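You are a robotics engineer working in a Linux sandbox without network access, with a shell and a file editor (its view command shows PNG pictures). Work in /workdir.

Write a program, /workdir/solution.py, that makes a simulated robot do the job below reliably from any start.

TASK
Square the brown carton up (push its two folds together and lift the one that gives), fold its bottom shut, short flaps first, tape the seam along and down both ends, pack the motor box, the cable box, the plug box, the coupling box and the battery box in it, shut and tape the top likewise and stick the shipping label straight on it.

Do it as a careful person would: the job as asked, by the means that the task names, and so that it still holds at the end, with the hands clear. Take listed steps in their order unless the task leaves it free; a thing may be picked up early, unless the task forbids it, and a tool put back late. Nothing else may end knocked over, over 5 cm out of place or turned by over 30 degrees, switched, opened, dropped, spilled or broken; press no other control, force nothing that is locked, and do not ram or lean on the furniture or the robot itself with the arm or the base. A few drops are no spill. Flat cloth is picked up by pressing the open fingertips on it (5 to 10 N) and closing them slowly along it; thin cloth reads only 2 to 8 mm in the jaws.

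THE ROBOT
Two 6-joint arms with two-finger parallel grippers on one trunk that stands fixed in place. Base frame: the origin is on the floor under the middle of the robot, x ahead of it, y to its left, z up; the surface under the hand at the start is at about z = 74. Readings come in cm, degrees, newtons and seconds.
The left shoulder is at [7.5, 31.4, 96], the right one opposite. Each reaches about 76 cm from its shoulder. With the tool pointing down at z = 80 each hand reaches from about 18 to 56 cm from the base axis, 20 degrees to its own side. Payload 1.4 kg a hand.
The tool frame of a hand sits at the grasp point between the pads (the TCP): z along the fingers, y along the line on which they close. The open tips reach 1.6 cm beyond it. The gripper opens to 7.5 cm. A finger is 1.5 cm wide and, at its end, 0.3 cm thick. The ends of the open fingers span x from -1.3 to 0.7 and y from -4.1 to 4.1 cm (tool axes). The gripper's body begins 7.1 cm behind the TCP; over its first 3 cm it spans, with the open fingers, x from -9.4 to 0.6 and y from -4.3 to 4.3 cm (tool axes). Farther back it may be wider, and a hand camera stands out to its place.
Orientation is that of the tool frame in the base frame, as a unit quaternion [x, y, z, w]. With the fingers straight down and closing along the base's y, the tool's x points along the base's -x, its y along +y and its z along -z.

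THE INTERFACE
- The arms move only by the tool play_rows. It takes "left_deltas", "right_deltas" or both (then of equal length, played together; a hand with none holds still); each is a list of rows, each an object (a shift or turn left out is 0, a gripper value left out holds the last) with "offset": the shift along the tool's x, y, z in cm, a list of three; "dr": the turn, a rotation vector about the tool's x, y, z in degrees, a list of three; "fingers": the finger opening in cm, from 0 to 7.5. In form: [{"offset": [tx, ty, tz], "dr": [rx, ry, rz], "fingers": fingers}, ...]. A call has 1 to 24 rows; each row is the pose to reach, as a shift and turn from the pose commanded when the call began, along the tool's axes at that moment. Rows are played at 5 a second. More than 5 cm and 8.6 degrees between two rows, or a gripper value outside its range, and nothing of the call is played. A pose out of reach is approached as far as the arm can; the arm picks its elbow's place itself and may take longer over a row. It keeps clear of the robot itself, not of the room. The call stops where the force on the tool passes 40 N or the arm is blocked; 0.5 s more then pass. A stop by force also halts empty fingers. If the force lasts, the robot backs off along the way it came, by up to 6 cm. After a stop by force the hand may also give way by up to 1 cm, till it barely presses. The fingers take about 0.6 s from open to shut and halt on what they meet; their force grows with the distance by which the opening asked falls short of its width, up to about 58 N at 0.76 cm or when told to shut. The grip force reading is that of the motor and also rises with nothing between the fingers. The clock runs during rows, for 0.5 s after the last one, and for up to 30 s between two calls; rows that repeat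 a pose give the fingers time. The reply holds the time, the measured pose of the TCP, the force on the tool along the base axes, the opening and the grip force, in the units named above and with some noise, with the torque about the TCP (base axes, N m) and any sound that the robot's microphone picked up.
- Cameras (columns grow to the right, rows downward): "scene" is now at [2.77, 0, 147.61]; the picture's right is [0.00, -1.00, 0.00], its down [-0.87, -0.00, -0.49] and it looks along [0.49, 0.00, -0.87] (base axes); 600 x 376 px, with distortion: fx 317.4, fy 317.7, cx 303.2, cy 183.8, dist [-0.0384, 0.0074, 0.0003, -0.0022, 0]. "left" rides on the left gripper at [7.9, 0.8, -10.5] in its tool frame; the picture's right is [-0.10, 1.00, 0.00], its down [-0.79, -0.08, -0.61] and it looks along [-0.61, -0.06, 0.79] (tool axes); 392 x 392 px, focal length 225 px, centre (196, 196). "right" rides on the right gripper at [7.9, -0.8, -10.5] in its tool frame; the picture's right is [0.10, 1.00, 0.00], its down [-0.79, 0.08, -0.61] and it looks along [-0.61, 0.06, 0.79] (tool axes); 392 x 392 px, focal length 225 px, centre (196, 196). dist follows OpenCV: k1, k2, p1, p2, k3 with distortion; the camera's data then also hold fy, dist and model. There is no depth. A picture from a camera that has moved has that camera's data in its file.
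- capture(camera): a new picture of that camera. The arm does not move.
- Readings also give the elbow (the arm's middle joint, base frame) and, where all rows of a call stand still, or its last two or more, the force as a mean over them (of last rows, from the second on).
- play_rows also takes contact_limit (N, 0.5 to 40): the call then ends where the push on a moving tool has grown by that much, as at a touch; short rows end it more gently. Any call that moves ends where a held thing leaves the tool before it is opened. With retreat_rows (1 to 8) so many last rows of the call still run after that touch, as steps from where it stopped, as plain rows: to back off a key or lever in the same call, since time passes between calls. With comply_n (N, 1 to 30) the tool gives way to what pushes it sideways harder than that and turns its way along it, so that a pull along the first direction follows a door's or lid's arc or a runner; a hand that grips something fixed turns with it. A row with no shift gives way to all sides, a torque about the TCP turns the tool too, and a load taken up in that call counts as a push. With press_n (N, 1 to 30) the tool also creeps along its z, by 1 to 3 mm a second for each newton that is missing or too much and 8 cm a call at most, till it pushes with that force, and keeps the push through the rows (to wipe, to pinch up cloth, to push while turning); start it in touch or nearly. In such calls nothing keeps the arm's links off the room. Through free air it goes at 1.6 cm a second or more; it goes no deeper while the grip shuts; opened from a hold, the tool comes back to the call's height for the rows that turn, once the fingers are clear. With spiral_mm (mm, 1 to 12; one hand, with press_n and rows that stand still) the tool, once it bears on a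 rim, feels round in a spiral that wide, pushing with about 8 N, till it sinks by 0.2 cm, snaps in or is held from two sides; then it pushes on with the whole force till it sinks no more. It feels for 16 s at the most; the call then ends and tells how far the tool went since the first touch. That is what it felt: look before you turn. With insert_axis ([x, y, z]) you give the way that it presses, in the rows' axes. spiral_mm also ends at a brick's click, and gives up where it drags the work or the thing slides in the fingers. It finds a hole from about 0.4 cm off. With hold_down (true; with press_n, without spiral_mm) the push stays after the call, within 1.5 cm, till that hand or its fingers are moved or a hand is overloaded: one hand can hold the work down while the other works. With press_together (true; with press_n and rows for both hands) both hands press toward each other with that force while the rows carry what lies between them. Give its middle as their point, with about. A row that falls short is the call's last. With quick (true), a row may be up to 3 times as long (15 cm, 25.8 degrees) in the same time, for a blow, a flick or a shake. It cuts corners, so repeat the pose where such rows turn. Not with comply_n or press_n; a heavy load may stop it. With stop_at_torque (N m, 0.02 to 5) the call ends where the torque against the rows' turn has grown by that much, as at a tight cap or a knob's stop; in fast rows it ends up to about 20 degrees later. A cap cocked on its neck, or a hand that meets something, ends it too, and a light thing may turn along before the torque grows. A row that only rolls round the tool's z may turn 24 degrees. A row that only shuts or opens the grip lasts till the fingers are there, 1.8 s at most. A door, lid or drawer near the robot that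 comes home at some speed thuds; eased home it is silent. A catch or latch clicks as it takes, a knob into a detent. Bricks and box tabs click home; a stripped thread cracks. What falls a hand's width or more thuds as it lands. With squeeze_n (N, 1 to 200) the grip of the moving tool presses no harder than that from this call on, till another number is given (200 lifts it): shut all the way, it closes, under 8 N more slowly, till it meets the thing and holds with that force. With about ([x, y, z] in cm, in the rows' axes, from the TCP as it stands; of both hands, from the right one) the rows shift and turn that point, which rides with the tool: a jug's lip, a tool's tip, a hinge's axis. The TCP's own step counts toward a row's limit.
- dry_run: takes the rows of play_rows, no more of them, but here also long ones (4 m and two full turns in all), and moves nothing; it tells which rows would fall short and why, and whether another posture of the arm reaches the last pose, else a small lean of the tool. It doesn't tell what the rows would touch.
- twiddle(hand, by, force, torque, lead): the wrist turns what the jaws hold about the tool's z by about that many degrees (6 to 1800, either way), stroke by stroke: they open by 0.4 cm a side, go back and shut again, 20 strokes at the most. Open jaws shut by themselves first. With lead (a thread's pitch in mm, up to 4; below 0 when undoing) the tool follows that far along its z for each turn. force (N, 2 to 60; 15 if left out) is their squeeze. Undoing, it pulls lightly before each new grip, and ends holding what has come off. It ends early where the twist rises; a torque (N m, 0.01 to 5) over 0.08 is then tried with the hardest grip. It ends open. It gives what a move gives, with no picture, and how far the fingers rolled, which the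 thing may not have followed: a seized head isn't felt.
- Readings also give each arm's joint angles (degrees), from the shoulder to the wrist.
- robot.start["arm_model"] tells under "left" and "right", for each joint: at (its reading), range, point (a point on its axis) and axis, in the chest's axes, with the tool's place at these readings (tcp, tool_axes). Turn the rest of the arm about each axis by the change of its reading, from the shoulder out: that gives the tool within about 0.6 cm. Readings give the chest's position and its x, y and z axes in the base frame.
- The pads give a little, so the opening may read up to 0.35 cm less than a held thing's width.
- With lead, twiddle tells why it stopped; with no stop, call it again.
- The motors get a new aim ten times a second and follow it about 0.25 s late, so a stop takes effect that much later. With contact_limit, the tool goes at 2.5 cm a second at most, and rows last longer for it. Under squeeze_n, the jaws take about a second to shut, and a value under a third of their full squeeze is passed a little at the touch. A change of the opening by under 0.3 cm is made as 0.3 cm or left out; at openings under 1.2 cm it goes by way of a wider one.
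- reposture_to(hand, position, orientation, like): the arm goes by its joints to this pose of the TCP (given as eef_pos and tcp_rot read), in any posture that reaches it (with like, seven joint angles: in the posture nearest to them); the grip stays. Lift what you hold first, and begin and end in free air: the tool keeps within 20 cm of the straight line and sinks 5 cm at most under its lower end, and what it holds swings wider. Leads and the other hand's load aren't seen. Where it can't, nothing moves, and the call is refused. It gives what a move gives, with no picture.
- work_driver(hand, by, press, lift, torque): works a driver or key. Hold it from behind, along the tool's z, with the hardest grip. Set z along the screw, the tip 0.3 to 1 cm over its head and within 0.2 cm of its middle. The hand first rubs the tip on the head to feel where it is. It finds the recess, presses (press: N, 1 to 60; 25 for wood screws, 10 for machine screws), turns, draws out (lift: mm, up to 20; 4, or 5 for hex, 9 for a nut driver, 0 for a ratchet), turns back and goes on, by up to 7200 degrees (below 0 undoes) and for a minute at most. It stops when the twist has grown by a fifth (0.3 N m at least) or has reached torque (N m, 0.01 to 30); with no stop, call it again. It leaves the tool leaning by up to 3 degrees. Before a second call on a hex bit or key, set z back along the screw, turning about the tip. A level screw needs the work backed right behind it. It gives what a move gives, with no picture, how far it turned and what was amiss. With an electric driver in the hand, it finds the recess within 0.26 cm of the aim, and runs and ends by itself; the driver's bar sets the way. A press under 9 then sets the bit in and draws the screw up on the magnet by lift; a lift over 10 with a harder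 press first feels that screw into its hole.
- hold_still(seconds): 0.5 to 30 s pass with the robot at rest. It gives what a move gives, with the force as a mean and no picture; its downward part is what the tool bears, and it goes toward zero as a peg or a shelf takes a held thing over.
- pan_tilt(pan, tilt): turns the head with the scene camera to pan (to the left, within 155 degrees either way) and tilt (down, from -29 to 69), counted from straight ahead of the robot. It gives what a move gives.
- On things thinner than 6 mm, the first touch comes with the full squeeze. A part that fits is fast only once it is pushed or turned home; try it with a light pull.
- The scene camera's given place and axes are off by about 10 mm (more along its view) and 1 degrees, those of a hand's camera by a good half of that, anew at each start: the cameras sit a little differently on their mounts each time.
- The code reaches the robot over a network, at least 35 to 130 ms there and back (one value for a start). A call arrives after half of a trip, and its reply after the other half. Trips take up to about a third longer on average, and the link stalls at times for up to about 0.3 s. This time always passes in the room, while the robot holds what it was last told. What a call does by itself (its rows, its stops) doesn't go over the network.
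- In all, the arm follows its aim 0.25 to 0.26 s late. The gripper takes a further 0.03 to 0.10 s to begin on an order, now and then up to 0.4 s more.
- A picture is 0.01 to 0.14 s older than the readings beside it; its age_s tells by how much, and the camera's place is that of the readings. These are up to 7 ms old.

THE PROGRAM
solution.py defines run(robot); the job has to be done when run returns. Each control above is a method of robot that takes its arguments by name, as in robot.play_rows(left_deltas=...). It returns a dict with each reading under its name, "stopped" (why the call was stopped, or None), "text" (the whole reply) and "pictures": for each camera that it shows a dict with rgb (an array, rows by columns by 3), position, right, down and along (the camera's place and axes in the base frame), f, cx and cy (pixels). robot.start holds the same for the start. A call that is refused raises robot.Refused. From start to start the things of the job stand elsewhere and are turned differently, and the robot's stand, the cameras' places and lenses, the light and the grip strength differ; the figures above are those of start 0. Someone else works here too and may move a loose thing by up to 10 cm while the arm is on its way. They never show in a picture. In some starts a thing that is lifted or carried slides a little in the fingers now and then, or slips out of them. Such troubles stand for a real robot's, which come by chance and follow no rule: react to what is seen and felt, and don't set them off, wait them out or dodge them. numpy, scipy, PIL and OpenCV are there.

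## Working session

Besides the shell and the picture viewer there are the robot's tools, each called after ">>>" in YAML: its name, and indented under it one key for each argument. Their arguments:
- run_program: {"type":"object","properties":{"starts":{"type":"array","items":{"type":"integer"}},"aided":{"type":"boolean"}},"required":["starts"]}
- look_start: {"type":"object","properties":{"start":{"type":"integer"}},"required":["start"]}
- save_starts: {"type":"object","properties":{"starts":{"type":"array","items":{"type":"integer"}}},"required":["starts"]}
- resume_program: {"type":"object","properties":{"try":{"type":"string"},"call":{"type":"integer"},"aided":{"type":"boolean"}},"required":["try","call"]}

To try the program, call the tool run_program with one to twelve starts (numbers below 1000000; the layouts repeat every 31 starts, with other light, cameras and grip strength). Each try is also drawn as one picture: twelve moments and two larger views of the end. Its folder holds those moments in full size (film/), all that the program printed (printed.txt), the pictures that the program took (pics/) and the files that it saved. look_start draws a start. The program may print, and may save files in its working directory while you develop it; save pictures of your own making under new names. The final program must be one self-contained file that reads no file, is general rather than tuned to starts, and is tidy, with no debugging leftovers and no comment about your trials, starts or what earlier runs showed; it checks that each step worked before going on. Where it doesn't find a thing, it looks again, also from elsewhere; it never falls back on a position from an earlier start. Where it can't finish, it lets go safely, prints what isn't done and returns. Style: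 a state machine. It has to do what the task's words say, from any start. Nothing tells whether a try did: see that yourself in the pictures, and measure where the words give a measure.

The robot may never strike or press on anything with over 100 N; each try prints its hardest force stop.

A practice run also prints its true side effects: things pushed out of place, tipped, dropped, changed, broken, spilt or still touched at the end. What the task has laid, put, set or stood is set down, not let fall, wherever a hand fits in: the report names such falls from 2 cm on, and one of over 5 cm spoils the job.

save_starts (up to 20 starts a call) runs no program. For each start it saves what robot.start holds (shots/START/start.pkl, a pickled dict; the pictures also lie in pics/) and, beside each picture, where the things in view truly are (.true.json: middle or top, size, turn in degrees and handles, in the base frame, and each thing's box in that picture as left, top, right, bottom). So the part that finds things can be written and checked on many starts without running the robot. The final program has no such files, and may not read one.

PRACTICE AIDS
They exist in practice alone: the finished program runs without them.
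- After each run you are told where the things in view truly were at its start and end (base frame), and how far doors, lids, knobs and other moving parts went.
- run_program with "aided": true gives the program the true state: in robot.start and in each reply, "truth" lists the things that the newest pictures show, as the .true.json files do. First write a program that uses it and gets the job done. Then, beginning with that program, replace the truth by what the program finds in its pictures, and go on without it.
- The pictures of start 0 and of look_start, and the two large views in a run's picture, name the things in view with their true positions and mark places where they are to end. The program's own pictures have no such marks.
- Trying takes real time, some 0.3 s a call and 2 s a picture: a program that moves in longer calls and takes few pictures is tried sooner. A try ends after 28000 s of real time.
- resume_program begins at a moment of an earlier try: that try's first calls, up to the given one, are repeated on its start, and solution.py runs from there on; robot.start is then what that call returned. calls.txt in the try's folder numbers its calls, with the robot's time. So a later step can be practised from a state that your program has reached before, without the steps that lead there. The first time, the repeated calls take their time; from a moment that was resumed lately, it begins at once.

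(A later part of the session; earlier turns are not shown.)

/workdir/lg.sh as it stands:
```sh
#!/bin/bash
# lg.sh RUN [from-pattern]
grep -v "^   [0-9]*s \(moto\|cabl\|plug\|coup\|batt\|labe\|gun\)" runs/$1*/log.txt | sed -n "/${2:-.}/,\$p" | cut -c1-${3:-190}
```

>>> resume_program:
  try: "116_start34"
  call: 240
  aided: true

```text
start 34: the program ran to its end; ended at 428 s after 32 calls; force stops 0; side effects: none; picture: runs/119_start34/film.png
truly, at the start (base frame, cm): brown carton middle [42.8, 0.9, 74.2], turned -64.0 degrees; motor box middle [40.8, 30.3, 76.1], turned -101.0 degrees; brown carton inside top [38.8, -1.0, 82.8], turned -64.0 degrees; cable box middle [62.9, 32.6, 75.8], turned -74.0 degrees; plug box middle [30.2, 24.2, 75.6], turned -97.0 degrees; coupling box middle [72.7, -1.3, 76.0], turned 117.0 degrees; battery box middle [64.2, 14.8, 75.3], turned -124.0 degrees; brown carton front bottom flap middle [34.3, -3.2, 74.2], turned to 0.0 degrees (shut 90.0, open 0.0); brown carton back bottom flap middle [41.8, -18.5, 75.2], turned to 0.0 degrees (shut 90.0, open 0.0); brown carton left bottom flap middle [33.2, 0.1, 74.9], turned to 0.0 degrees (shut 90.0, open 0.0); brown carton back wall middle [50.2, -14.4, 75.2], turned to 178.0 degrees (shut 90.0, open 0.0); brown carton left wall middle [41.2, 4.1, 74.9], turned to 2.0 degrees (shut 90.0, open 0.0); brown carton front top flap middle [51.2, 5.0, 74.2], turned to 0.0 degrees (shut 90.0, open 0.0); brown carton left top flap middle [49.3, 8.0, 74.9], turned to 0.0 degrees (shut 90.0, open 0.0); brown carton back top flap middle [58.7, -10.2, 75.2], turned to 0.0 degrees (shut 90.0, open 0.0); red tape gun middle [45.5, -42.9, 76.9], turned 5.0 degrees
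truly, at the end (base frame, cm): brown carton middle [33.1, 0.8, 87.6], turned -90.0 degrees; motor box middle [35.1, 45.6, 76.1], turned -152.0 degrees; brown carton inside top [41.8, 0.7, 92.1], turned -90.0 degrees; cable box middle [58.6, 31.9, 75.8], turned -75.0 degrees; plug box middle [51.6, 42.7, 75.6], turned 16.0 degrees; coupling box middle [47.8, 33.4, 76.0], turned 95.0 degrees; battery box middle [41.5, 28.6, 75.3], turned -62.0 degrees; shipping label middle [73.6, -37.1, 81.5], turned -55.0 degrees; red tape gun middle [41.1, -45.7, 76.9], turned 33.0 degrees; brown carton left bottom flap middle [41.8, 12.3, 96.6], turned to 0.0 degrees (shut 90.0, open 0.0); brown carton right bottom flap middle [41.6, -12.1, 96.6], turned to -0.0 degrees (shut 90.0, open 0.0); brown carton left wall middle [41.8, 12.3, 87.6], turned to 85.5 degrees (shut 90.0, open 0.0); brown carton right wall middle [41.7, -12.1, 87.6], turned to 85.5 degrees (shut 90.0, open 0.0)
truly, parts that move: brown carton front bottom flap turns from 90 (shut) to 0 (open) degrees: 0 at the start, 0 to 0 on the way, 0 at the end; brown carton back bottom flap turns from 90 (shut) to 0 (open) degrees: 0 at the start, 0 to 0.1 on the way, 0.1 at the end; brown carton left bottom flap turns from 90 (shut) to 0 (open) degrees: 0 at the start, 0 to 0 on the way, 0 at the end; brown carton back wall turns from 90 (shut) to 0 (open) degrees: 178 at the start, 92.8 to 178 on the way, 94.5 at the end; brown carton left wall turns from 90 (shut) to 0 (open) degrees: 2 at the start, 2 to 87.2 on the way, 85.5 at the end; brown carton front top flap turns from 90 (shut) to 0 (open) degrees: 0 at the start, 0 to 0 on the way, 0 at the end; brown carton left top flap turns from 90 (shut) to 0 (open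) degrees: 0 at the start, 0 to 0.3 on the way, 0.3 at the end; brown carton back top flap turns from 90 (shut) to 0 (open) degrees: 0 at the start, 0 to 0.1 on the way, 0.1 at the end
241/384 turn_over; 272/428 bottom_short;
```

```bash
cd /workdir; ./lg.sh 119_start34 "" 200 | tail -14
```

```text
   247 th87 [14.4 -0.2 -3.2] [-13.5  -0.   -3.1] C[42.2  2.4 82.9] z[51. 25.  0.] n[ -9.  47. -31.] [ 6. 50. 28.] [33.4 14.2 82.8] [ 45.8 -11.   83.2]
   249 th87 [14.   0.1 -3.1] [-13.5   0.1  -2.8] C[42.2  2.4 82.9] z[51. 25.  0.] n[ -8.  46. -33.] [ 6. 50. 28.] [33.7 13.8 83.1] [ 46.  -10.9  83.4]
   251 th87 [14.2 -0.2 -3.1] [-13.5   0.   -2.9] C[42.2  2.4 82.9] z[51. 25.  0.] n[ -9.  47. -31.] [ 6. 50. 28.] [33.6 14.1 82.8] [ 46.  -11.   83.3]
   253 th87 [14.1  0.1 -2.9] [-13.5   0.   -2.9] C[42.2  2.4 82.9] z[51. 25.  0.] n[ -8.  47. -32.] [ 6. 50. 28.] [33.8 14.  83. ] [ 46.  -11.   83.3]
   255 th86 [12.4  0.3 -2.8] [-12.2   0.   -2.8] C[43.1  1.2 89.5] z[ 41.  21. -35.] n[-11.  46. -32.] [ 3. 49. 29.] [36.2 11.6 91.7] [ 46.9 -10.7  91.4]
   257 th86 [12.4  0.5 -3. ] [-12.2   0.6  -3. ] C[41.4 -0.4 92.3] z[ -2.   1. -57.] n[-13.  47. -30.] [ 4. 47. 32.] [37.  11.2 95.8] [ 47.8 -11.1  95.3]
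   259 th86 [12.4  0.5 -3. ] [-12.2   0.5  -2.9] C[41.4 -0.4 92.3] z[ -2.   1. -57.] n[-13.  47. -30.] [ 4. 47. 32.] [37.  11.2 95.7] [ 47.6 -11.1  95.3]
   261 th86 [12.2  0.3 -3. ] [-12.3   0.3  -3.2] C[33.8  0.3 91.4] z[  2.   2. -57.] n[-14.  47. -30.] [ 1. 47. 33.] [35.  12.4 95. ] [ 34.  -12.2  94.5]
   263 th86 [12.2  0.3 -2.9] [-12.2   0.4  -3.1] C[41.6  0.1 87.6] z[  0.  -0. -57.] n[-12.  48. -29.] [ 5. 46. 34.] [42.5 12.4 90.6] [ 42.3 -12.2  91.2]
   265 th86 [12.2  0.4 -3. ] [-12.3   0.4  -3.1] C[41.7  0.1 87.6] z[  0.   0. -57.] n[-12.  48. -29.] [ 5. 46. 34.] [42.7 12.4 90.7] [ 42.3 -12.3  91.2]
   267 th86 [16.5  0.2 -2.3] [-16.7   0.5  -2.7] C[41.7  0.1 87.6] z[  0.   0. -57.] n[-13.  48. -28.] [ 6. 47. 32.] [42.5 16.7 90. ] [ 42.5 -16.6  90.8]
   269 th86 [16.5 -0.  -2.2] [-16.5   0.4  -2.7] C[41.7  0.1 87.6] z[  0.   0. -57.] n[-13.  48. -28.] [ 5. 47. 33.] [42.3 16.7 90. ] [ 42.4 -16.5  90.8]
   271s carton [ 42   0 -90  95   3   4   4   0] e[-0.2  0.  -0.1] 1 tilt0 th86  q0.75
[272 t=428] bottom_short cpu6
```

```bash
cd /workdir; wc -l new/*.py; cat build.sh
```

```text
   155 new/bench.py
   132 new/dev.py
   219 new/eyes.py
   656 new/job.py
   199 new/kin.py
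    79 new/model.py
   254 new/rig.py
   125 new/room.py
   177 new/see.py
  1996 total
#!/bin/bash
# ./build.sh [dev [STOP_STATE [MAXFAIL [extra.py]]]]
cd /workdir; cat new/{kin,room,see,model,rig,eyes,bench,job}.py > solution.py
if [ "$1" = dev ]; then echo "STOP = '$2'; MAXFAIL = ${3:-2}" >> solution.py; cat new/dev.py $4 >> solution.py; fi
python3 -m py_compile solution.py && wc -l solution.py
```

```bash
cd /workdir; cat new/job.py
```

```text
def flap_path(C, flap, keys, angles, force, along=0):
    """Poses and pushes that fold a flap through these angles.

    keys give, for some angles, the fingertips' distance from the hinge and their heading, lean and roll."""
    out, distance, hinge = FLAPS[flap]
    poses, pushes = [], []
    for angle in angles:
        r, heading, lean, roll = (np.interp(angle, [key[0] for key in keys], column) for column in np.array(keys).T[1:])
        face = out * cos(angle) + Z * sin(angle)
        p = out * distance + Z * hinge + r * (Z * cos(angle) - out * sin(angle)) + 0.25 * face + along * X
        poses.append(C @ tip(p, aim(heading, lean, roll)))
        pushes.append(-C[:3, :3] @ face * force * np.clip(angle / 20 + 0.15, 0, 1))
    return poses, pushes


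def box_grip(size, lean, offset, heading=0):
    """The tool's pose in a box's frame."""
    depth = min(0.7 + 0.02 * lean, size[2] - 2.1)
    return pose(turn(Z, heading) @ vec(offset, 0, size[2] / 2 - depth), aim(heading, lean))


def box_grips(size, leans):
    """The grips that fit a box, each with its width."""
    return [(box_grip(size, lean, offset, 90 * k), size[1 - k % 2]) for k in range(4) if size[1 - k % 2] < 6.1
            for lean in leans for offset in {0, -max(size[k % 2] / 2 - 2.5, 0)}]


def gun_grip(lean, along, depth, heading):
    """The tool's pose in the gun's frame, on the handle, with the fingers leaning toward the nose."""
    R = turn(Y, -lean) @ aim(heading, 0)
    return pose(vec(along, HANDLE[1], 0) + R[:, 2] * depth, R)


class Job:
    """The state machine. A state is a method that does one step, checks it and gives the next state."""
    STATES = {"calibrate": "measure the cameras and the arms", "survey": "find the things",
              "stage_gun": "lay the tape gun ready", "clear": "make room for the carton",
              "square": "square the carton up", "turn_over": "stand the carton bottom up",
              "bottom_short": "fold the bottom's short flaps", "bottom_long": "fold the bottom's long flaps", "tape_bottom": "tape the bottom",
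              "turn_upright": "turn the carton upright", "pack": "pack the boxes",
              "top_short": "fold the top's short flaps", "top_long": "fold the top's long flaps", "tape_top": "tape the top",
              "label": "stick the label on", "return_gun": "put the tape gun back"}
    TRIES = 5

    # Where the carton is worked on (x, y, yaw).
    ACROSS, TAPING, PACKING, LABELLING = (42, 0, -90), (43.5, -3, -31), (43, 0, -33), (48, 3, 25)
    CARRYING_GRIP, TAPING_GRIP = gun_grip(0, -6.5, 0.6, 0), gun_grip(15, -5.3, 1.2, 180)

    # Corner angle, push, share of the shift, right tip below its fold, left tip up its wall, and the hands' leans.
    SQUARING = [(7, 9, 0, 0, 0, 46, 0), (9, 20, 0, 0, 0, 46, 0), (17, 20, 0, 0, 0, 46, 0), (22, 9, 0, 0, 0, 46, 0), (32, 6, 0, 0, 0, 46, 0),
                (45, 4, 0, 0.5, 0, 46, 0), (60, 3, 0, 1.5, 0, 44, 0), (75, 3, 0, 2.5, 0, 40, 0), (80, 2, 0, 2.5, 1.5, 38, 0), (90, 2, 1, 2.5, 2, 40, 0),
                (105, 3, 1, 3, 4, 52, 10), (120, 3, 1, 3, 5, 62, 20), (137, 6, 1, 3, 6, 68, 25), (120, 1, 1, 3, 5, 62, 20), (100, 0, 1, 3, 5, 62, 10)]

    # A box's place in the carton (x, y), its tilt toward the middle as it goes in, and the lean and offset of its grip.
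    SLOTS = {"motor": (-3.6, 4.9, 17, 8, 4.1), "cable": (-4.7, -4.4, 15, 4, 3.6), "plug": (7.3, 5.1, 20, 33, -1.3),
             "coupling": (3.7, -3.5, 13, 20, 0), "battery": (8.4, -4.3, 20, 39, -0.7)}

    def __init__(self, robot):
        self.bench = Bench(robot)
        self.rig, self.eyes, self.room = self.bench.rig, self.bench.eyes, self.bench.room
        self.gun_home = self.gun_ready = None
        self.packed = []
        self.state, self.failures = "calibrate", collections.Counter()

    def run(self):
        while self.state != "done":
            self.step()
            if self.failures[self.state] >= self.TRIES:
                names = list(self.STATES)
                print("Not done:", "; ".join(self.STATES[name] for name in names[names.index(self.state):]))
                return
        print("The carton is packed, taped and labelled.")

    def step(self):
        try:
            if self.bench.hold:
                self.bench.let_go()
            self.state = getattr(self, self.state)()
        except Trouble as trouble:
            print("Could not %s: %s." % (self.STATES[self.state], trouble))
            self.failures[self.state] += 1
            for _ in range(3):
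                with contextlib.suppress(Trouble):
                    self.bench.let_go()
                    break

    # Making ready

    def calibrate(self):
        self.room.things["unknown"] = [block(pose((60, 0, TABLE + 4)), (90, 130, 8)), block(pose((80, 0, TABLE + 16)), (28, 130, 32))]
        self.rig.park()
        self.bench.note_carton(self.eyes.calibrate(), "lying")
        return "survey"

    def survey(self):
        self.room.things["board"] = self.eyes.surroundings(self.eyes.capture("scene"))
        self.bench.look("gun", "label", *BOXES)
        del self.room.things["unknown"]
        return "stage_gun"

    def site(self):
        """Balls that cover the room which the carton and the hands need until the carton stands."""
        F = flat(*self.bench.carton[:3])
        balls = [[(*apply(F, (x, y, 2)), 2.5) for x in np.linspace(-13, 13, 8) for y in np.linspace(-29, 14, 13)], [(*self.PACKING[:2], TABLE, 19)]]
        for h, poses in self.squaring()[0].items():
            centres, radii = self.room.balls(h, np.array([self.rig.solve(h, T) for T in poses]), 0)
            balls += [np.column_stack([row, radii + 0.7]) for row in centres]
        return np.vstack(balls)

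    def elbow_room(self, name, T, site):
        """The gap from a thing at T to the site, and its least gap to another thing or the table's edge."""
        blocks = self.bench.blocks(name, T)
        points = corners(blocks[:1] if name == "gun" else blocks)[0]
        balls = GUN_BALLS if name == "gun" else box_balls(self.eyes.size[name])
        others = leeway(placed(T, balls), self.room.blocks(("table", "trunk", "carton", name)))
        return leeway(site, blocks), min(others, min(map(self.eyes.inside_table, points)) + 2)

    def stage_gun(self):
        """Turn the gun so that the right hand can take it as it must for taping."""
        bench = self.bench
        bench.look("gun", "carton")
        site = self.site()

        def merit(G):
            free, apart = self.elbow_room("gun", G, site)
            if min(free, apart) < 0:
                return min(free, apart) - 200
            poses = [back(G @ grip, way) for grip in (self.CARRYING_GRIP, self.TAPING_GRIP) for way in (0, 7)]
            return self.rig.rate("right", poses, 5.5, ["gun"]) + 3 * min(free, 2) + 3 * min(apart, 4)
        self.gun_ready = max((flat(x, y, yaw, GUN_HEIGHT) for x in range(28, 53, 3) for y in range(-55, -30, 3) for yaw in range(35, 80, 10)), key=merit)
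        bench.pick("right", "gun", self.CARRYING_GRIP, 2.1, 200)
        if self.gun_home is None:
            self.gun_home = bench.hold[3]
        bench.put(self.gun_ready)
        bench.look("gun")
        if np.any(np.array(gap(bench.place["gun"], self.gun_ready)) > (3, 12)):
            raise Trouble("the gun does not lie as it was put")
        return "clear"

    def clear(self):
        """Move the boxes that lie where the carton is made, or that it would cut off from the left arm."""
        bench = self.bench
        bench.look("carton")
        site = self.site()
        needed = [name for name in BOXES if self.elbow_room(name, bench.place[name], site)[0] < 0]
        far = [name for name in BOXES if self.distance(name) > 55 or bench.place[name][1, 3] < 22]
        if self.rearrange({*needed, *far}, BOXES, site):
            self.failures["clear"] += 0.2
            return "clear"
        if needed:
            raise Trouble("the %s box cannot be got at" % needed[0])
        return "square"

    def distance(self, name):
        return np.linalg.norm((self.bench.place[name][:3, 3] - self.rig.arm["left"].base)[:2])

    def rearrange(self, astray, loose, site):
        """Move one of the boxes astray, or a loose one that lies in the hand's lane to them. Tells whether there was a way to."""
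        place, lanes, drawings = self.bench.place, {}, {}
        for name in sorted(astray, key=self.distance):
            grips = self.grips(name, [name]) or self.grips(name, BOXES)
            if grips:
                lanes[name] = self.lane([back(place[name] @ grips[0][0], way) for way in (0, 3.5, 7)], 7.5)
            elif drawing := self.drawing(name):
                path, route = drawings[name] = drawing
                lanes[name] = np.vstack([self.lane(path, 0)] + [placed(B, box_balls(self.eyes.size[name]), 1.2) for B in route[1:]])
        for name in sorted(loose, key=self.distance):
            others = [lane for other, lane in lanes.items() if other != name]
            if name in astray or any(self.elbow_room(name, place[name], lane)[0] < 0 for lane in others):
                if self.restage(name, np.vstack([site] + others)):
                    return True
        for name, (path, route) in drawings.items():
            if leeway(lanes[name], self.room.blocks(("table", "trunk", "carton", name))) > -0.9:
                self.draw_in(name, path, route[-1])
                return True
        return any(self.restage(name, site) for name in sorted(astray, key=self.distance))

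    def lane(self, path, opening):
        centres, radii = self.room.balls("left", np.array([self.rig.solve("left", T) for T in path]), opening)
        return np.vstack([np.column_stack([row, radii + 1]) for row in centres])

    def packing_grip(self, name, B):
        """How well a box at B can be taken as it must be for its slot when its turn comes, and its frame the better way round."""
        size, gone = self.eyes.size[name], list(BOXES)[:list(BOXES).index(name) + 1]
        grip = box_grip(size, *self.SLOTS[name][3:])
        frames = [B @ flat(0, 0, yaw, 0) for yaw in (0, 180)]
        rates = [self.rig.rate("left", [F @ grip, back(F @ grip, 7)], min(size[1] + 3.3, 7.5), gone) for F in frames]
        return max(rates), frames[int(np.argmax(rates))], grip

    def rate_grip(self, B, grip, width, skip):
        T = B @ grip
        return self.rig.rate("left", [T, back(T, 7), up(back(T, 2), 3)], min(width + 3.3, 7.5), skip)

    def spare_reach(self, name, B):
        return max(self.rig.arm["left"].ik(B @ grip)[1] for grip, _ in box_grips(self.eyes.size[name], (15, 30, 40)))

    def grips(self, name, skip):
        """The grips with which a box can be taken where it lies, each with its width, the best first."""
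        grips = box_grips(self.eyes.size[name], (-30, -15, 0, 15, 30, 40, 45))
        rated = [(self.rate_grip(self.bench.place[name], *grip, skip), grip) for grip in grips]
        return [grip for rate, grip in sorted(rated, key=lambda r: 2 * np.linalg.norm(r[1][0][:2, 3]) - r[0]) if rate > 5]

    def restage(self, name, site):
        """Set a box down where it is out of the way and can be taken for packing. Tells whether there was a way to."""
        bench, base = self.bench, self.rig.arm["left"].base
        grips, spots = self.grips(name, [name])[:6], []
        for r, angle, yaw in itertools.product(range(21, 55, 3), range(-8, 66, 6), range(-60, 91, 30)) if grips else ():
            S = box_pose((*(base + turn(Z, angle) @ (r * X))[:2], angle + yaw), self.eyes.size[name])
            free, apart = self.elbow_room(name, S, site)
            if free > 1.2 and apart > 1.5 and S[1, 3] > 24:
                rate = self.packing_grip(name, S)[0]
                spots.append((min(rate, 20) / 3 + min(apart, 5) + 0.5 * min(free, 3) - abs(yaw) / 45 - gap(bench.place[name], S)[0] / 25, rate, S))
        for _, rate, S in sorted(spots, key=lambda spot: -spot[0]):
            for (grip, width), yaw in itertools.product(grips, (0, 180)) if rate > 8 else ():
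                if self.rate_grip(S @ flat(0, 0, yaw, 0), grip, width, [name]) > 8:
                    bench.pick("left", name, grip, width, 35)
                    bench.regauge((3, 25))
                    bench.put(S @ flat(0, 0, yaw, 0))
                    return True
        return False

    def route(self, name, veer, steps):
        """The poses of a box that is drawn toward the left arm, veering for the first steps, till it can be gripped or meets the carton."""
        route, points = [self.bench.place[name]], box_balls(self.eyes.size[name])[:, :3]
        least = min(distances(apply(route[0], points), self.room.things["carton"]).min() - 0.1, 1.3)
        while len(route) < 3 or len(route) < 14 and self.spare_reach(name, route[-1]) < 16:
            heading = bearing(route[-1][:3, 3] - self.rig.arm["left"].base) + veer * (len(route) <= steps)
            B = pose(turn(Z, heading) @ X * -2) @ route[-1]
            if distances(apply(B, points), self.room.things["carton"]).min() < least:
                break
            route.append(B)
        return route

    def drawing(self, name):
        """How a finger hooked over its far edge draws a box nearer: the hand's poses and the box's."""
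        rig, size = self.rig, self.eyes.size[name]
        routes = [(self.route(name, veer, steps), veer) for veer, steps in [(0, 0), *itertools.product((-20, -40, -55), (2, 4, 7, 13))]]
        route, veer = max(routes, key=lambda r: min(self.spare_reach(name, r[0][-1]), 16) - len(r[0]) + r[1] / 30)
        B = route[0]

        def hook(off, aside, lean, roll):
            heading = bearing(B[:3, 3] - rig.arm["left"].base) + off
            d = turn(Z, heading) @ X
            start, run = aside * np.cross(Z, d) @ B[:3, :2], d @ B[:3, :2]
            edge = ((vec(*size[:2]) / 2 - start * np.sign(run)) / (np.abs(run) + 1e-6)).min()
            p = aside * np.cross(Z, d) + d * (edge + 0.7) + Z * (size[2] / 2 - 0.7 * cos(lean) / sin(lean))
            points = [B[:3, 3] + 3 * Z - d, B[:3, 3] + Z] + [T[:3, 3] for T in route] + [route[-1][:3, 3] + 4 * Z]
            path = [tip(p + point, aim(heading, lean, roll)) for point in points]
            rates = [min(rig.rate("left", path, 0, skip), 14) for skip in (BOXES, [name])]
            return rates[0] > 2, rates[0] + 0.3 * rates[1] - 2 * abs(aside) - lean / 5 - abs(off - veer / 2) / 10, path
        hands = [(45, 0), *itertools.product((55, 62, 68), (90, -90))]
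        fit, _, path = max((hook(off, aside, *hand) for off in (0, -15, 15, -30) for aside in (0, -1, 1, -1.8, 1.8) for hand in hands),
                           key=lambda hook: hook[:2])
        return (path, route) if fit and len(route) > 1 else None

    def draw_in(self, name, path, goal):
        bench, rig = self.bench, self.rig
        before = bench.place[name]
        rig.reach({"left": path[0]}, {"left": 0})
        bench.confirm("left", name)
        path = [bench.place[name] @ inv(before) @ T for T in path]
        rig.follow({"left": path[1:2]})
< truncated lines 265-373 >
...stop[1:]) for p in [vec(*arc[0][:2], top[2]), *arc, stop[0]]], 0.2))

    def move_carton(self, place):
        """Bring the standing carton to its place, held by its long or its short walls as the arms can, and give its frame."""
        bench = self.bench

        def plan(C, E, half, line, share):
            frames = [C] + [up(blend(C, E, t), 0.4) for t in np.linspace(0, 1, 5)] + [E]
            clamping = self.clamping(half, [(apply(F, 2 * Z), F[:3, :3] @ line, 0) for F in frames])
            return clamping[0] + 30 * share * (clamping[0] > 0), clamping, E
        for _ in range(5):
            C, D = bench.look("carton"), standing(place, bench.stance)
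            if np.all(np.array(gap(C, D)) < (1.5, 5)):
                return C
            holds = (8.9, turn(Z, 90 - bench.carton[3]) @ Y), (12.3, -X)
            _, clamping, E = max((plan(C, blend(C, D, share), *hold, share) for share in (1, 0.75, 0.5) for hold in holds), key=first)
            self.clamp(*clamping)
            bench.note_carton((*E[:2, 3], bearing(E[:3, 0]), *bench.carton[3:]))
        raise Trouble("the carton does not come to its place")

    def turn_over(self):
        bench = self.bench
        C = bench.look("carton")
        self.swing(12.4, (apply(C, -2.6 * Z), C[:3, 0], 0), (vec(*self.ACROSS[:2], MIDDLE["bottom up"] + 2.8), Y, 0), 8.7, 0)
        bench.note_carton((*self.ACROSS, 95, *OPEN), "bottom up")
        bench.look("carton")
        return "bottom_short"

    def fold(self, C, work, angles, force):
        """Lead flaps through these angles; work gives each hand's flap, its keys and the place along it."""
        paths = {h: flap_path(C, flap, keys, angles, force, along) for h, (flap, keys, along) in work.items()}
        self.rig.follow({h: path[0] for h, path in paths.items()}, step=1.1 if force else 2, push={h: path[1] for h, path in paths.items()})

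    def before_flaps(self, C, work):
        """Bring the fingers to the outside of standing flaps."""
        goals = {h: pose(3 * C[:3, :3] @ FLAPS[flap][0]) @ flap_path(C, flap, keys, [-3], 0, along)[0][0] for h, (flap, keys, along) in work.items()}
        self.bench.approach(goals, dict.fromkeys(work, 0))

    def check_folded(self, work, most=2.5):
        for h, (flap, _, _) in work.items():
            if np.linalg.norm(self.rig.lag(h)) > most:
                raise Trouble("the %s flap does not give" % flap)

    def crease(self, C, work, angle, force, rest):
        """Fold two flaps that face each other to this angle, hold them so that the creases set, and let them come back to rest."""
        self.before_flaps(C, work)
        self.fold(C, work, np.linspace(-3, angle, 12), force)
        self.check_folded(work)
        self.rig.wait(4)
        self.leave_flaps(C, work, angle, rest)

    def leave_flaps(self, C, work, angle, rest):
        self.fold(C, work, np.linspace(angle, rest - 25, 5), 0)
        self.rig.follow({h: [up(back(self.rig.aimed(h), 3), 1.5)] for h in work})
        self.bench.note_flaps(**{flap: rest for flap, _, _ in work.values()})

    def bottom_short(self):
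        """The fingers begin with their backs, which grip: between their slippery ends the carton would fold up again."""
        C = self.move_carton(self.ACROSS)
        keys = np.array([(0, 7.3, 36, 50, -41), (20, 7.3, 48, 36, -23), (40, 7, 67, 26, 0), (95, 5.5, 0, 33, 0), (150, 5.5, 0, 15, 0)])
        self.crease(C, {"left": ("near", keys, 0), "right": ("far", keys * (1, 1, -1, 1, -1) + (0, 0, 180, 0, 0), 0)}, 154, 3, 92)
        return "bottom_long"

    def bottom_long(self):
        C = self.move_carton(self.TAPING)
        work = {h: (h, [(0, 7, heading, 60, 0), (90, 7, heading, 42, 0)], 0) for h, heading in (("left", -50), ("right", 90))}
        self.crease(C, work, 92, 5, 54)
        return "tape_bottom"

    def tape(self):
        """Run the gun up the far end, along the seam and down the near end, while the left hand holds the flaps and the carton."""
        bench, rig = self.bench, self.rig
        self.move_carton(self.TAPING)
        bench.look("gun")
        bench.pick("right", "gun", self.TAPING_GRIP, 2.1, 200)
        top, drift = up(bench.frame(), LID), np.zeros(3)

        def gun_at(x, z, pitch):
            R = np.column_stack([vec(-cos(pitch), 0, -sin(pitch)), vec(sin(pitch), 0, -cos(pitch)), -Y])
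            return top @ pose(vec(x, 0, z) - drift - R @ ROLLER, R) @ bench.hold[2]

        def roll(*keys):
            """A key gives the roller's place along the seam and over the top, the gun's pitch, and the push along and up. Gives the height reached."""
            rig.follow({"right": [gun_at(*key[:3]) for key in keys]}, step=1, deg=3,
                       push={"right": [top[:3, :3] @ vec(key[3], 0, key[4]) for key in keys]})
            _, aside, height = apply(inv(top) @ rig.now["right"], rig.point["right"])
            drift[1] = np.clip(drift[1] + 0.6 * aside, -1, 1)
            return height

        def left_at(x, y, z, heading, lean):
            return top @ tip((x, y, z), aim(heading, lean))
        bench.approach({"right": gun_at(17, -4, 92), "left": left_at(-7, 0, 8, 0, 35)}, {"left": 7.5})
        bench.regauge((1.5, 10))
        rig.follow({"left": [left_at(-7, 0, z, 0, 35) for z in (4, 0.1, 0)]}, step=1, push={"left": [NONE, -8 * Z, -14 * Z]})
        if rig.lag("left")[2] > 1.5:
            raise Trouble("the flaps do not lie flat")
        bench.note_flaps(**dict(zip(FLAPS, SHUT)))
        roll((15, -5.3, 92, 0, 0))
        rig.settle("right")
        roll((13.6, -5.3, 92, 0, 0), (13.5, -5.3, 92, -7, 0), (13.5, -1.7, 92, -7, 0.7))
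        roll((13.5, -1.5, 92, -1.5, 0.7), (13.4, 1.2, 93, -1, 0.7), (12, 1.6, 95, -0.5, 0))
        if abs(roll((11.7, 1.15, 96, -0.5, -7), (8, 1.15, 100, -1, -8), (2, 1.15, 100, -1, -8)) - 1.15) > 1.5:
            raise Trouble("the roller does not run on the seam")
        rig.follow({"left": [left_at(-7, y, z, 0, 35) for y, z in ((0, 0), (0, 5), (14, 7))]}, step=2, fingers={"left": 7.5})
        roll((-4, 1.15, 120, -1, -8))
        roll((-10.5, 1.15, 148, -1, -7))
        rig.travel({"left": left_at(3, 9, 4, -65, 62)}, {"left": 0})
        rig.follow({"left": [left_at(1, 3, z, -65, 62) for z in (1.5, 0.2, 0)]}, step=1, push={"left": [NONE, NONE, -14 * Z]})
        roll((-11.5, 1.15, 150, -1, -6))
        if not any(roll((-13, 0.8, 150, -0.7 * pull, -3)) < 0.6 for pull in range(1, 7)):
            raise Trouble("the roller does not come over the edge")
        roll((-13.7, -1.2, 150, 0.5, -1), (-13.5, -1.6, 150, 7, -0.5))
        roll((-13.5, -5.1, 150, 8, -0.7))
        roll((-13.5, -5.1, 150, 0, 0), (-17, -5, 146, 0, 0), (-23, -4, 128, 0, 0))
        rig.follow({"left": [left_at(1, 3, 0, -65, 62), left_at(3, 9, 5, -65, 62)]})
        rig.park("left")
        bench.put(self.gun_ready)
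        self.check_tape()

    def check_tape(self):
        bench, eyes = self.bench, self.eyes
        top = up(bench.look("carton"), LID)
        if min(bench.carton[4::2]) < 78 or not eyes.taped(eyes.capture("scene"), apply(top, np.outer(range(-10, 11, 2), X)), top[:3, 1]):
            raise Trouble("the tape does not hold the whole seam")
        for hand, end in (("left", "near"), ("right", "far")):
            out, distance, _ = FLAPS[end]
            points = apply(top, [out * (distance + 0.2) - depth * Z for depth in (1.3, 2.5, 3.7)])
            if not any(eyes.taped(pic, points, top[:3, 1]) for pic in eyes.views(hand, points[1], 3, top[:3, :3] @ out)):
                raise Trouble("there is no tape down the %s end" % end)

    def tape_bottom(self):
        self.tape()
        return "turn_upright"

    def turn_upright(self):
        bench = self.bench
        C = bench.look("carton")
        D = standing(self.PACKING, "upright")
        self.swing(8.9, (apply(C, (-2.6, 0, -3.2)), C[:3, 1], 0), (apply(D, (2.6, 0, 3.2)), D[:3, 1], 30), 14.8, 3)
        bench.note_carton((*self.PACKING, 90, *OPEN), "upright")
        bench.look("carton")
        return "pack"

    # Packing and closing

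    def way_in(self, slot, grip, opening):
        """Poses of the hand, from over the carton down to a slot, that keep it and the box clear of walls and flaps."""
        arm, C = self.rig.arm["left"], self.bench.frame()
        gaps = self.rig.gauge("left", opening)
        moves = list(itertools.product((-1.5, 0, 1.5), (-1.5, 0, 1.5), (-8, -4, 0, 4), (-5, 0, 5)))
        path = [up(slot @ grip, 2.5), up(slot @ grip, 5)]
        for _ in range(6):
            T = path[-1]
            poses = [pose(T[:3, 3] + C[:3, :3] @ vec(x, y, 2.8), turn(C[:3, 1], pitch) @ turn(C[:3, 0], side) @ T[:3, :3]) for x, y, pitch, side in moves]
            Q, margins = zip(*(arm.ik(T) for T in poses))
            merit = np.minimum(np.minimum(gaps(np.array(Q)).min((1, 2)), np.array(margins) / 6), 2.5) - np.abs(moves) @ (0.03, 0.03, 0.01, 0.01)
            path.append(poses[int(np.argmax(merit))])
        return path[::-1]

    def pack(self):
        """Put the next box in."""
        bench, rig = self.bench, self.rig
        name = next(name for name in BOXES if name not in self.packed)
        C = self.move_carton(self.PACKING)
        if name not in bench.seen:
            bench.look(name)
        if np.all(np.abs(apply(inv(C), bench.place[name][:3, 3])[:2]) < (12, 8.5)):
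            return self.note_packed(name, bench.place.pop(name))
        rate, bench.place[name], grip = self.packing_grip(name, bench.place[name])
        if rate < 6:
            if not self.rearrange([name], BOXES.keys() - self.packed, np.array([(*self.PACKING[:2], TABLE, 21)])):
                raise Trouble("the %s box cannot be got at" % name)
            self.failures["pack"] += 0.2
            return "pack"
        size, (x, y, tilt, _, _) = self.eyes.size[name], self.SLOTS[name]
        edge = vec(0, -np.sign(y) * size[1] / 2, -size[2] / 2)
        slot = pose((x, y + edge[1], FLOOR), turn(X, tilt * np.sign(y))) @ pose(-edge)
        bench.pick("left", name, grip, size[1], 35)
        bench.approach({"left": self.way_in(C @ slot, grip, size[1])[0]}, {})
        path = self.way_in(C @ slot, bench.regauge((1.2, 9)), size[1])
        try:
            rig.follow({"left": path[:-1]})
            rig.settle("left")
            bench.lower(C @ slot)
        finally:
            rig.follow({"left": [T for T in path[::-1] if T[2, 3] > rig.now["left"][2, 3]] or path[:1]}, step=2)
        return self.note_packed(name, C @ pose((x, y, FLOOR + size[2] / 2)))

    def note_packed(self, name, B):
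        self.packed.append(name)
        self.room.things[name] = [block(B, self.eyes.size[name])]
        return "pack" if len(self.packed) < len(BOXES) else "top_short"

    def top_short(self):
        C = self.move_carton(self.PACKING)
        work = {"left": ("near", [(0, 6.5, 0, 60, 0), (80, 6, 0, 45, 0), (118, 6, 0, 35, 0)], 0),
                "right": ("far", [(0, 7, 105, 40, 90), (60, 6, 105, 20, 90), (118, 6, 105, 10, 90)], 0)}
        self.crease(C, work, 116, 3.5, 69)
        return "top_long"

    def top_long(self):
        """The left hand holds both short flaps down, with its fingertips and its camera's housing, till the right flap lies over them."""
        bench, rig = self.bench, self.rig
        C = bench.look("carton")
        right, left = ({h: (h, [(0, 7.5, heading, 65, 0), (90, 7, heading, 45, 0)], along)} for h, heading, along in (("right", 90, 5), ("left", -50, -1)))

        def brace(z, y=3.6):
            return C @ tip((7.8, y, z), aim(0, 49, 5))
        bench.approach({"left": brace(12.7)}, {"left": 0})
        rig.carry("left", point=vec(3, 0, -3))
        rig.follow({"left": [brace(8.7)]}, step=1)
        rig.settle("left")
        rig.follow({"left": [brace(4.7), brace(2.5), brace(2.5)]}, step=1, push={"left": [-3 * Z, -9 * Z, -13 * Z]})
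        self.before_flaps(C, right)
        self.fold(C, right, (-3, 8, 20, 35, 48, 60), 7.5)
        self.check_folded(right)
        rig.follow({"left": [brace(3.7), brace(8.7), brace(14.7, 6.6)]})
        rig.carry("left")
        self.fold(C, right, (70, 80, 90), 7)
        rig.press({"right": -12 * Z})
        bench.note_flaps(right=90, far=90, near=90)
        self.before_flaps(C, left)
        self.fold(C, left, (-3, 8, 20, 35, 50, 65, 80, 91), 7.5)
        self.check_folded(left)
        rig.press(dict.fromkeys(HANDS, -10 * Z))
        rig.wait(3)
        self.leave_flaps(C, {**left, **right}, 91, 52)
        return "tape_top"

    def tape_top(self):
        self.tape()
        return "label"

    def label(self):
        """Draw the label off its feeder by its free end, lay it beside the seam and rub it down."""
        bench, rig = self.bench, self.rig
        self.move_carton(self.LABELLING)
        top = bench.look("carton", "label") @ pose((0, -3.7, LID))

        def grip(heading, roll):
            return tip((-3.9, 0, -0.6), aim(heading, 68, roll))

        def laying(heading, roll):
            return [top @ tip((x, 0, z), aim(heading, 72, roll)) for x, z in ((-3, 9), (-3, 4.5), (-3.6, 2.5), (-3.9, 0.8), (-6, 1), (-9, 1.5), (-9, 4))]

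        def taking(*hold):
            return [bench.place["label"] @ pose((-way, 0, 0.8 * rise)) @ grip(*hold) for way, rise in ((5, 1), (0, 0), (2, 2), (8, 8))]

        def rubbing(x, y, z):
            return top @ tip((x, y, z), aim(-90, 42))
        hold = max(itertools.product(range(-20, 25, 5), (-90, 90)),
                   key=lambda hold: rig.rate("right", taking(*hold) + laying(*hold), 0, ["label", "carton"]) - 0.5 * abs(hold[0]))
        bench.pick("right", "label", grip(*hold), 0, 200, vec(-5, 0, 0.8))
        rig.follow({"right": taking(*hold)[2:]}, step=1)
        rig.carry("right", [(0, 0, z, 4) for z in (4, 8)])
        path = laying(*hold)
        bench.approach({"right": path[0]}, {})
        rig.follow({"right": path[1:4]}, step=0.7)
        rig.carry("right")
        rig.travel({"left": rubbing(4.5, 0, 4)}, {"left": 0})
        rig.follow({"left": [rubbing(4.5, 0, 0.5), rubbing(4.5, 0, 0), rubbing(0.5, 0, 0)]}, step=1, push={"left": [NONE, -6 * Z, -6 * Z]})
        rig.grip("right", 1.2)
        rig.follow({"right": path[4:]}, step=0.8)
        rig.follow({"left": [rubbing(0.5, 0, 0), rubbing(0.5, 0, 3)]})
        rig.park("right")
        for y in (0, -2.6, 2.6):
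            for end in (-5, 5):
                rig.follow({"left": [rubbing(0, y, 1.5), rubbing(0, y, 0), rubbing(end, y, 0), rubbing(end, y, 1.5)]}, push={"left": [NONE, -5 * Z, -5 * Z, NONE]})
        bench.look("carton")
        return "return_gun"

    def return_gun(self):
        bench = self.bench
        bench.look("gun")
        bench.pick("right", "gun", self.CARRYING_GRIP, 2.1, 200)
        bench.put(self.gun_home)
        bench.look("gun")
        if np.any(np.array(gap(bench.place["gun"], self.gun_home)) > (2.5, 15)):
            raise Trouble("the gun does not lie where it was found")
        return "done"


def run(robot):
    Job(robot).run()
```

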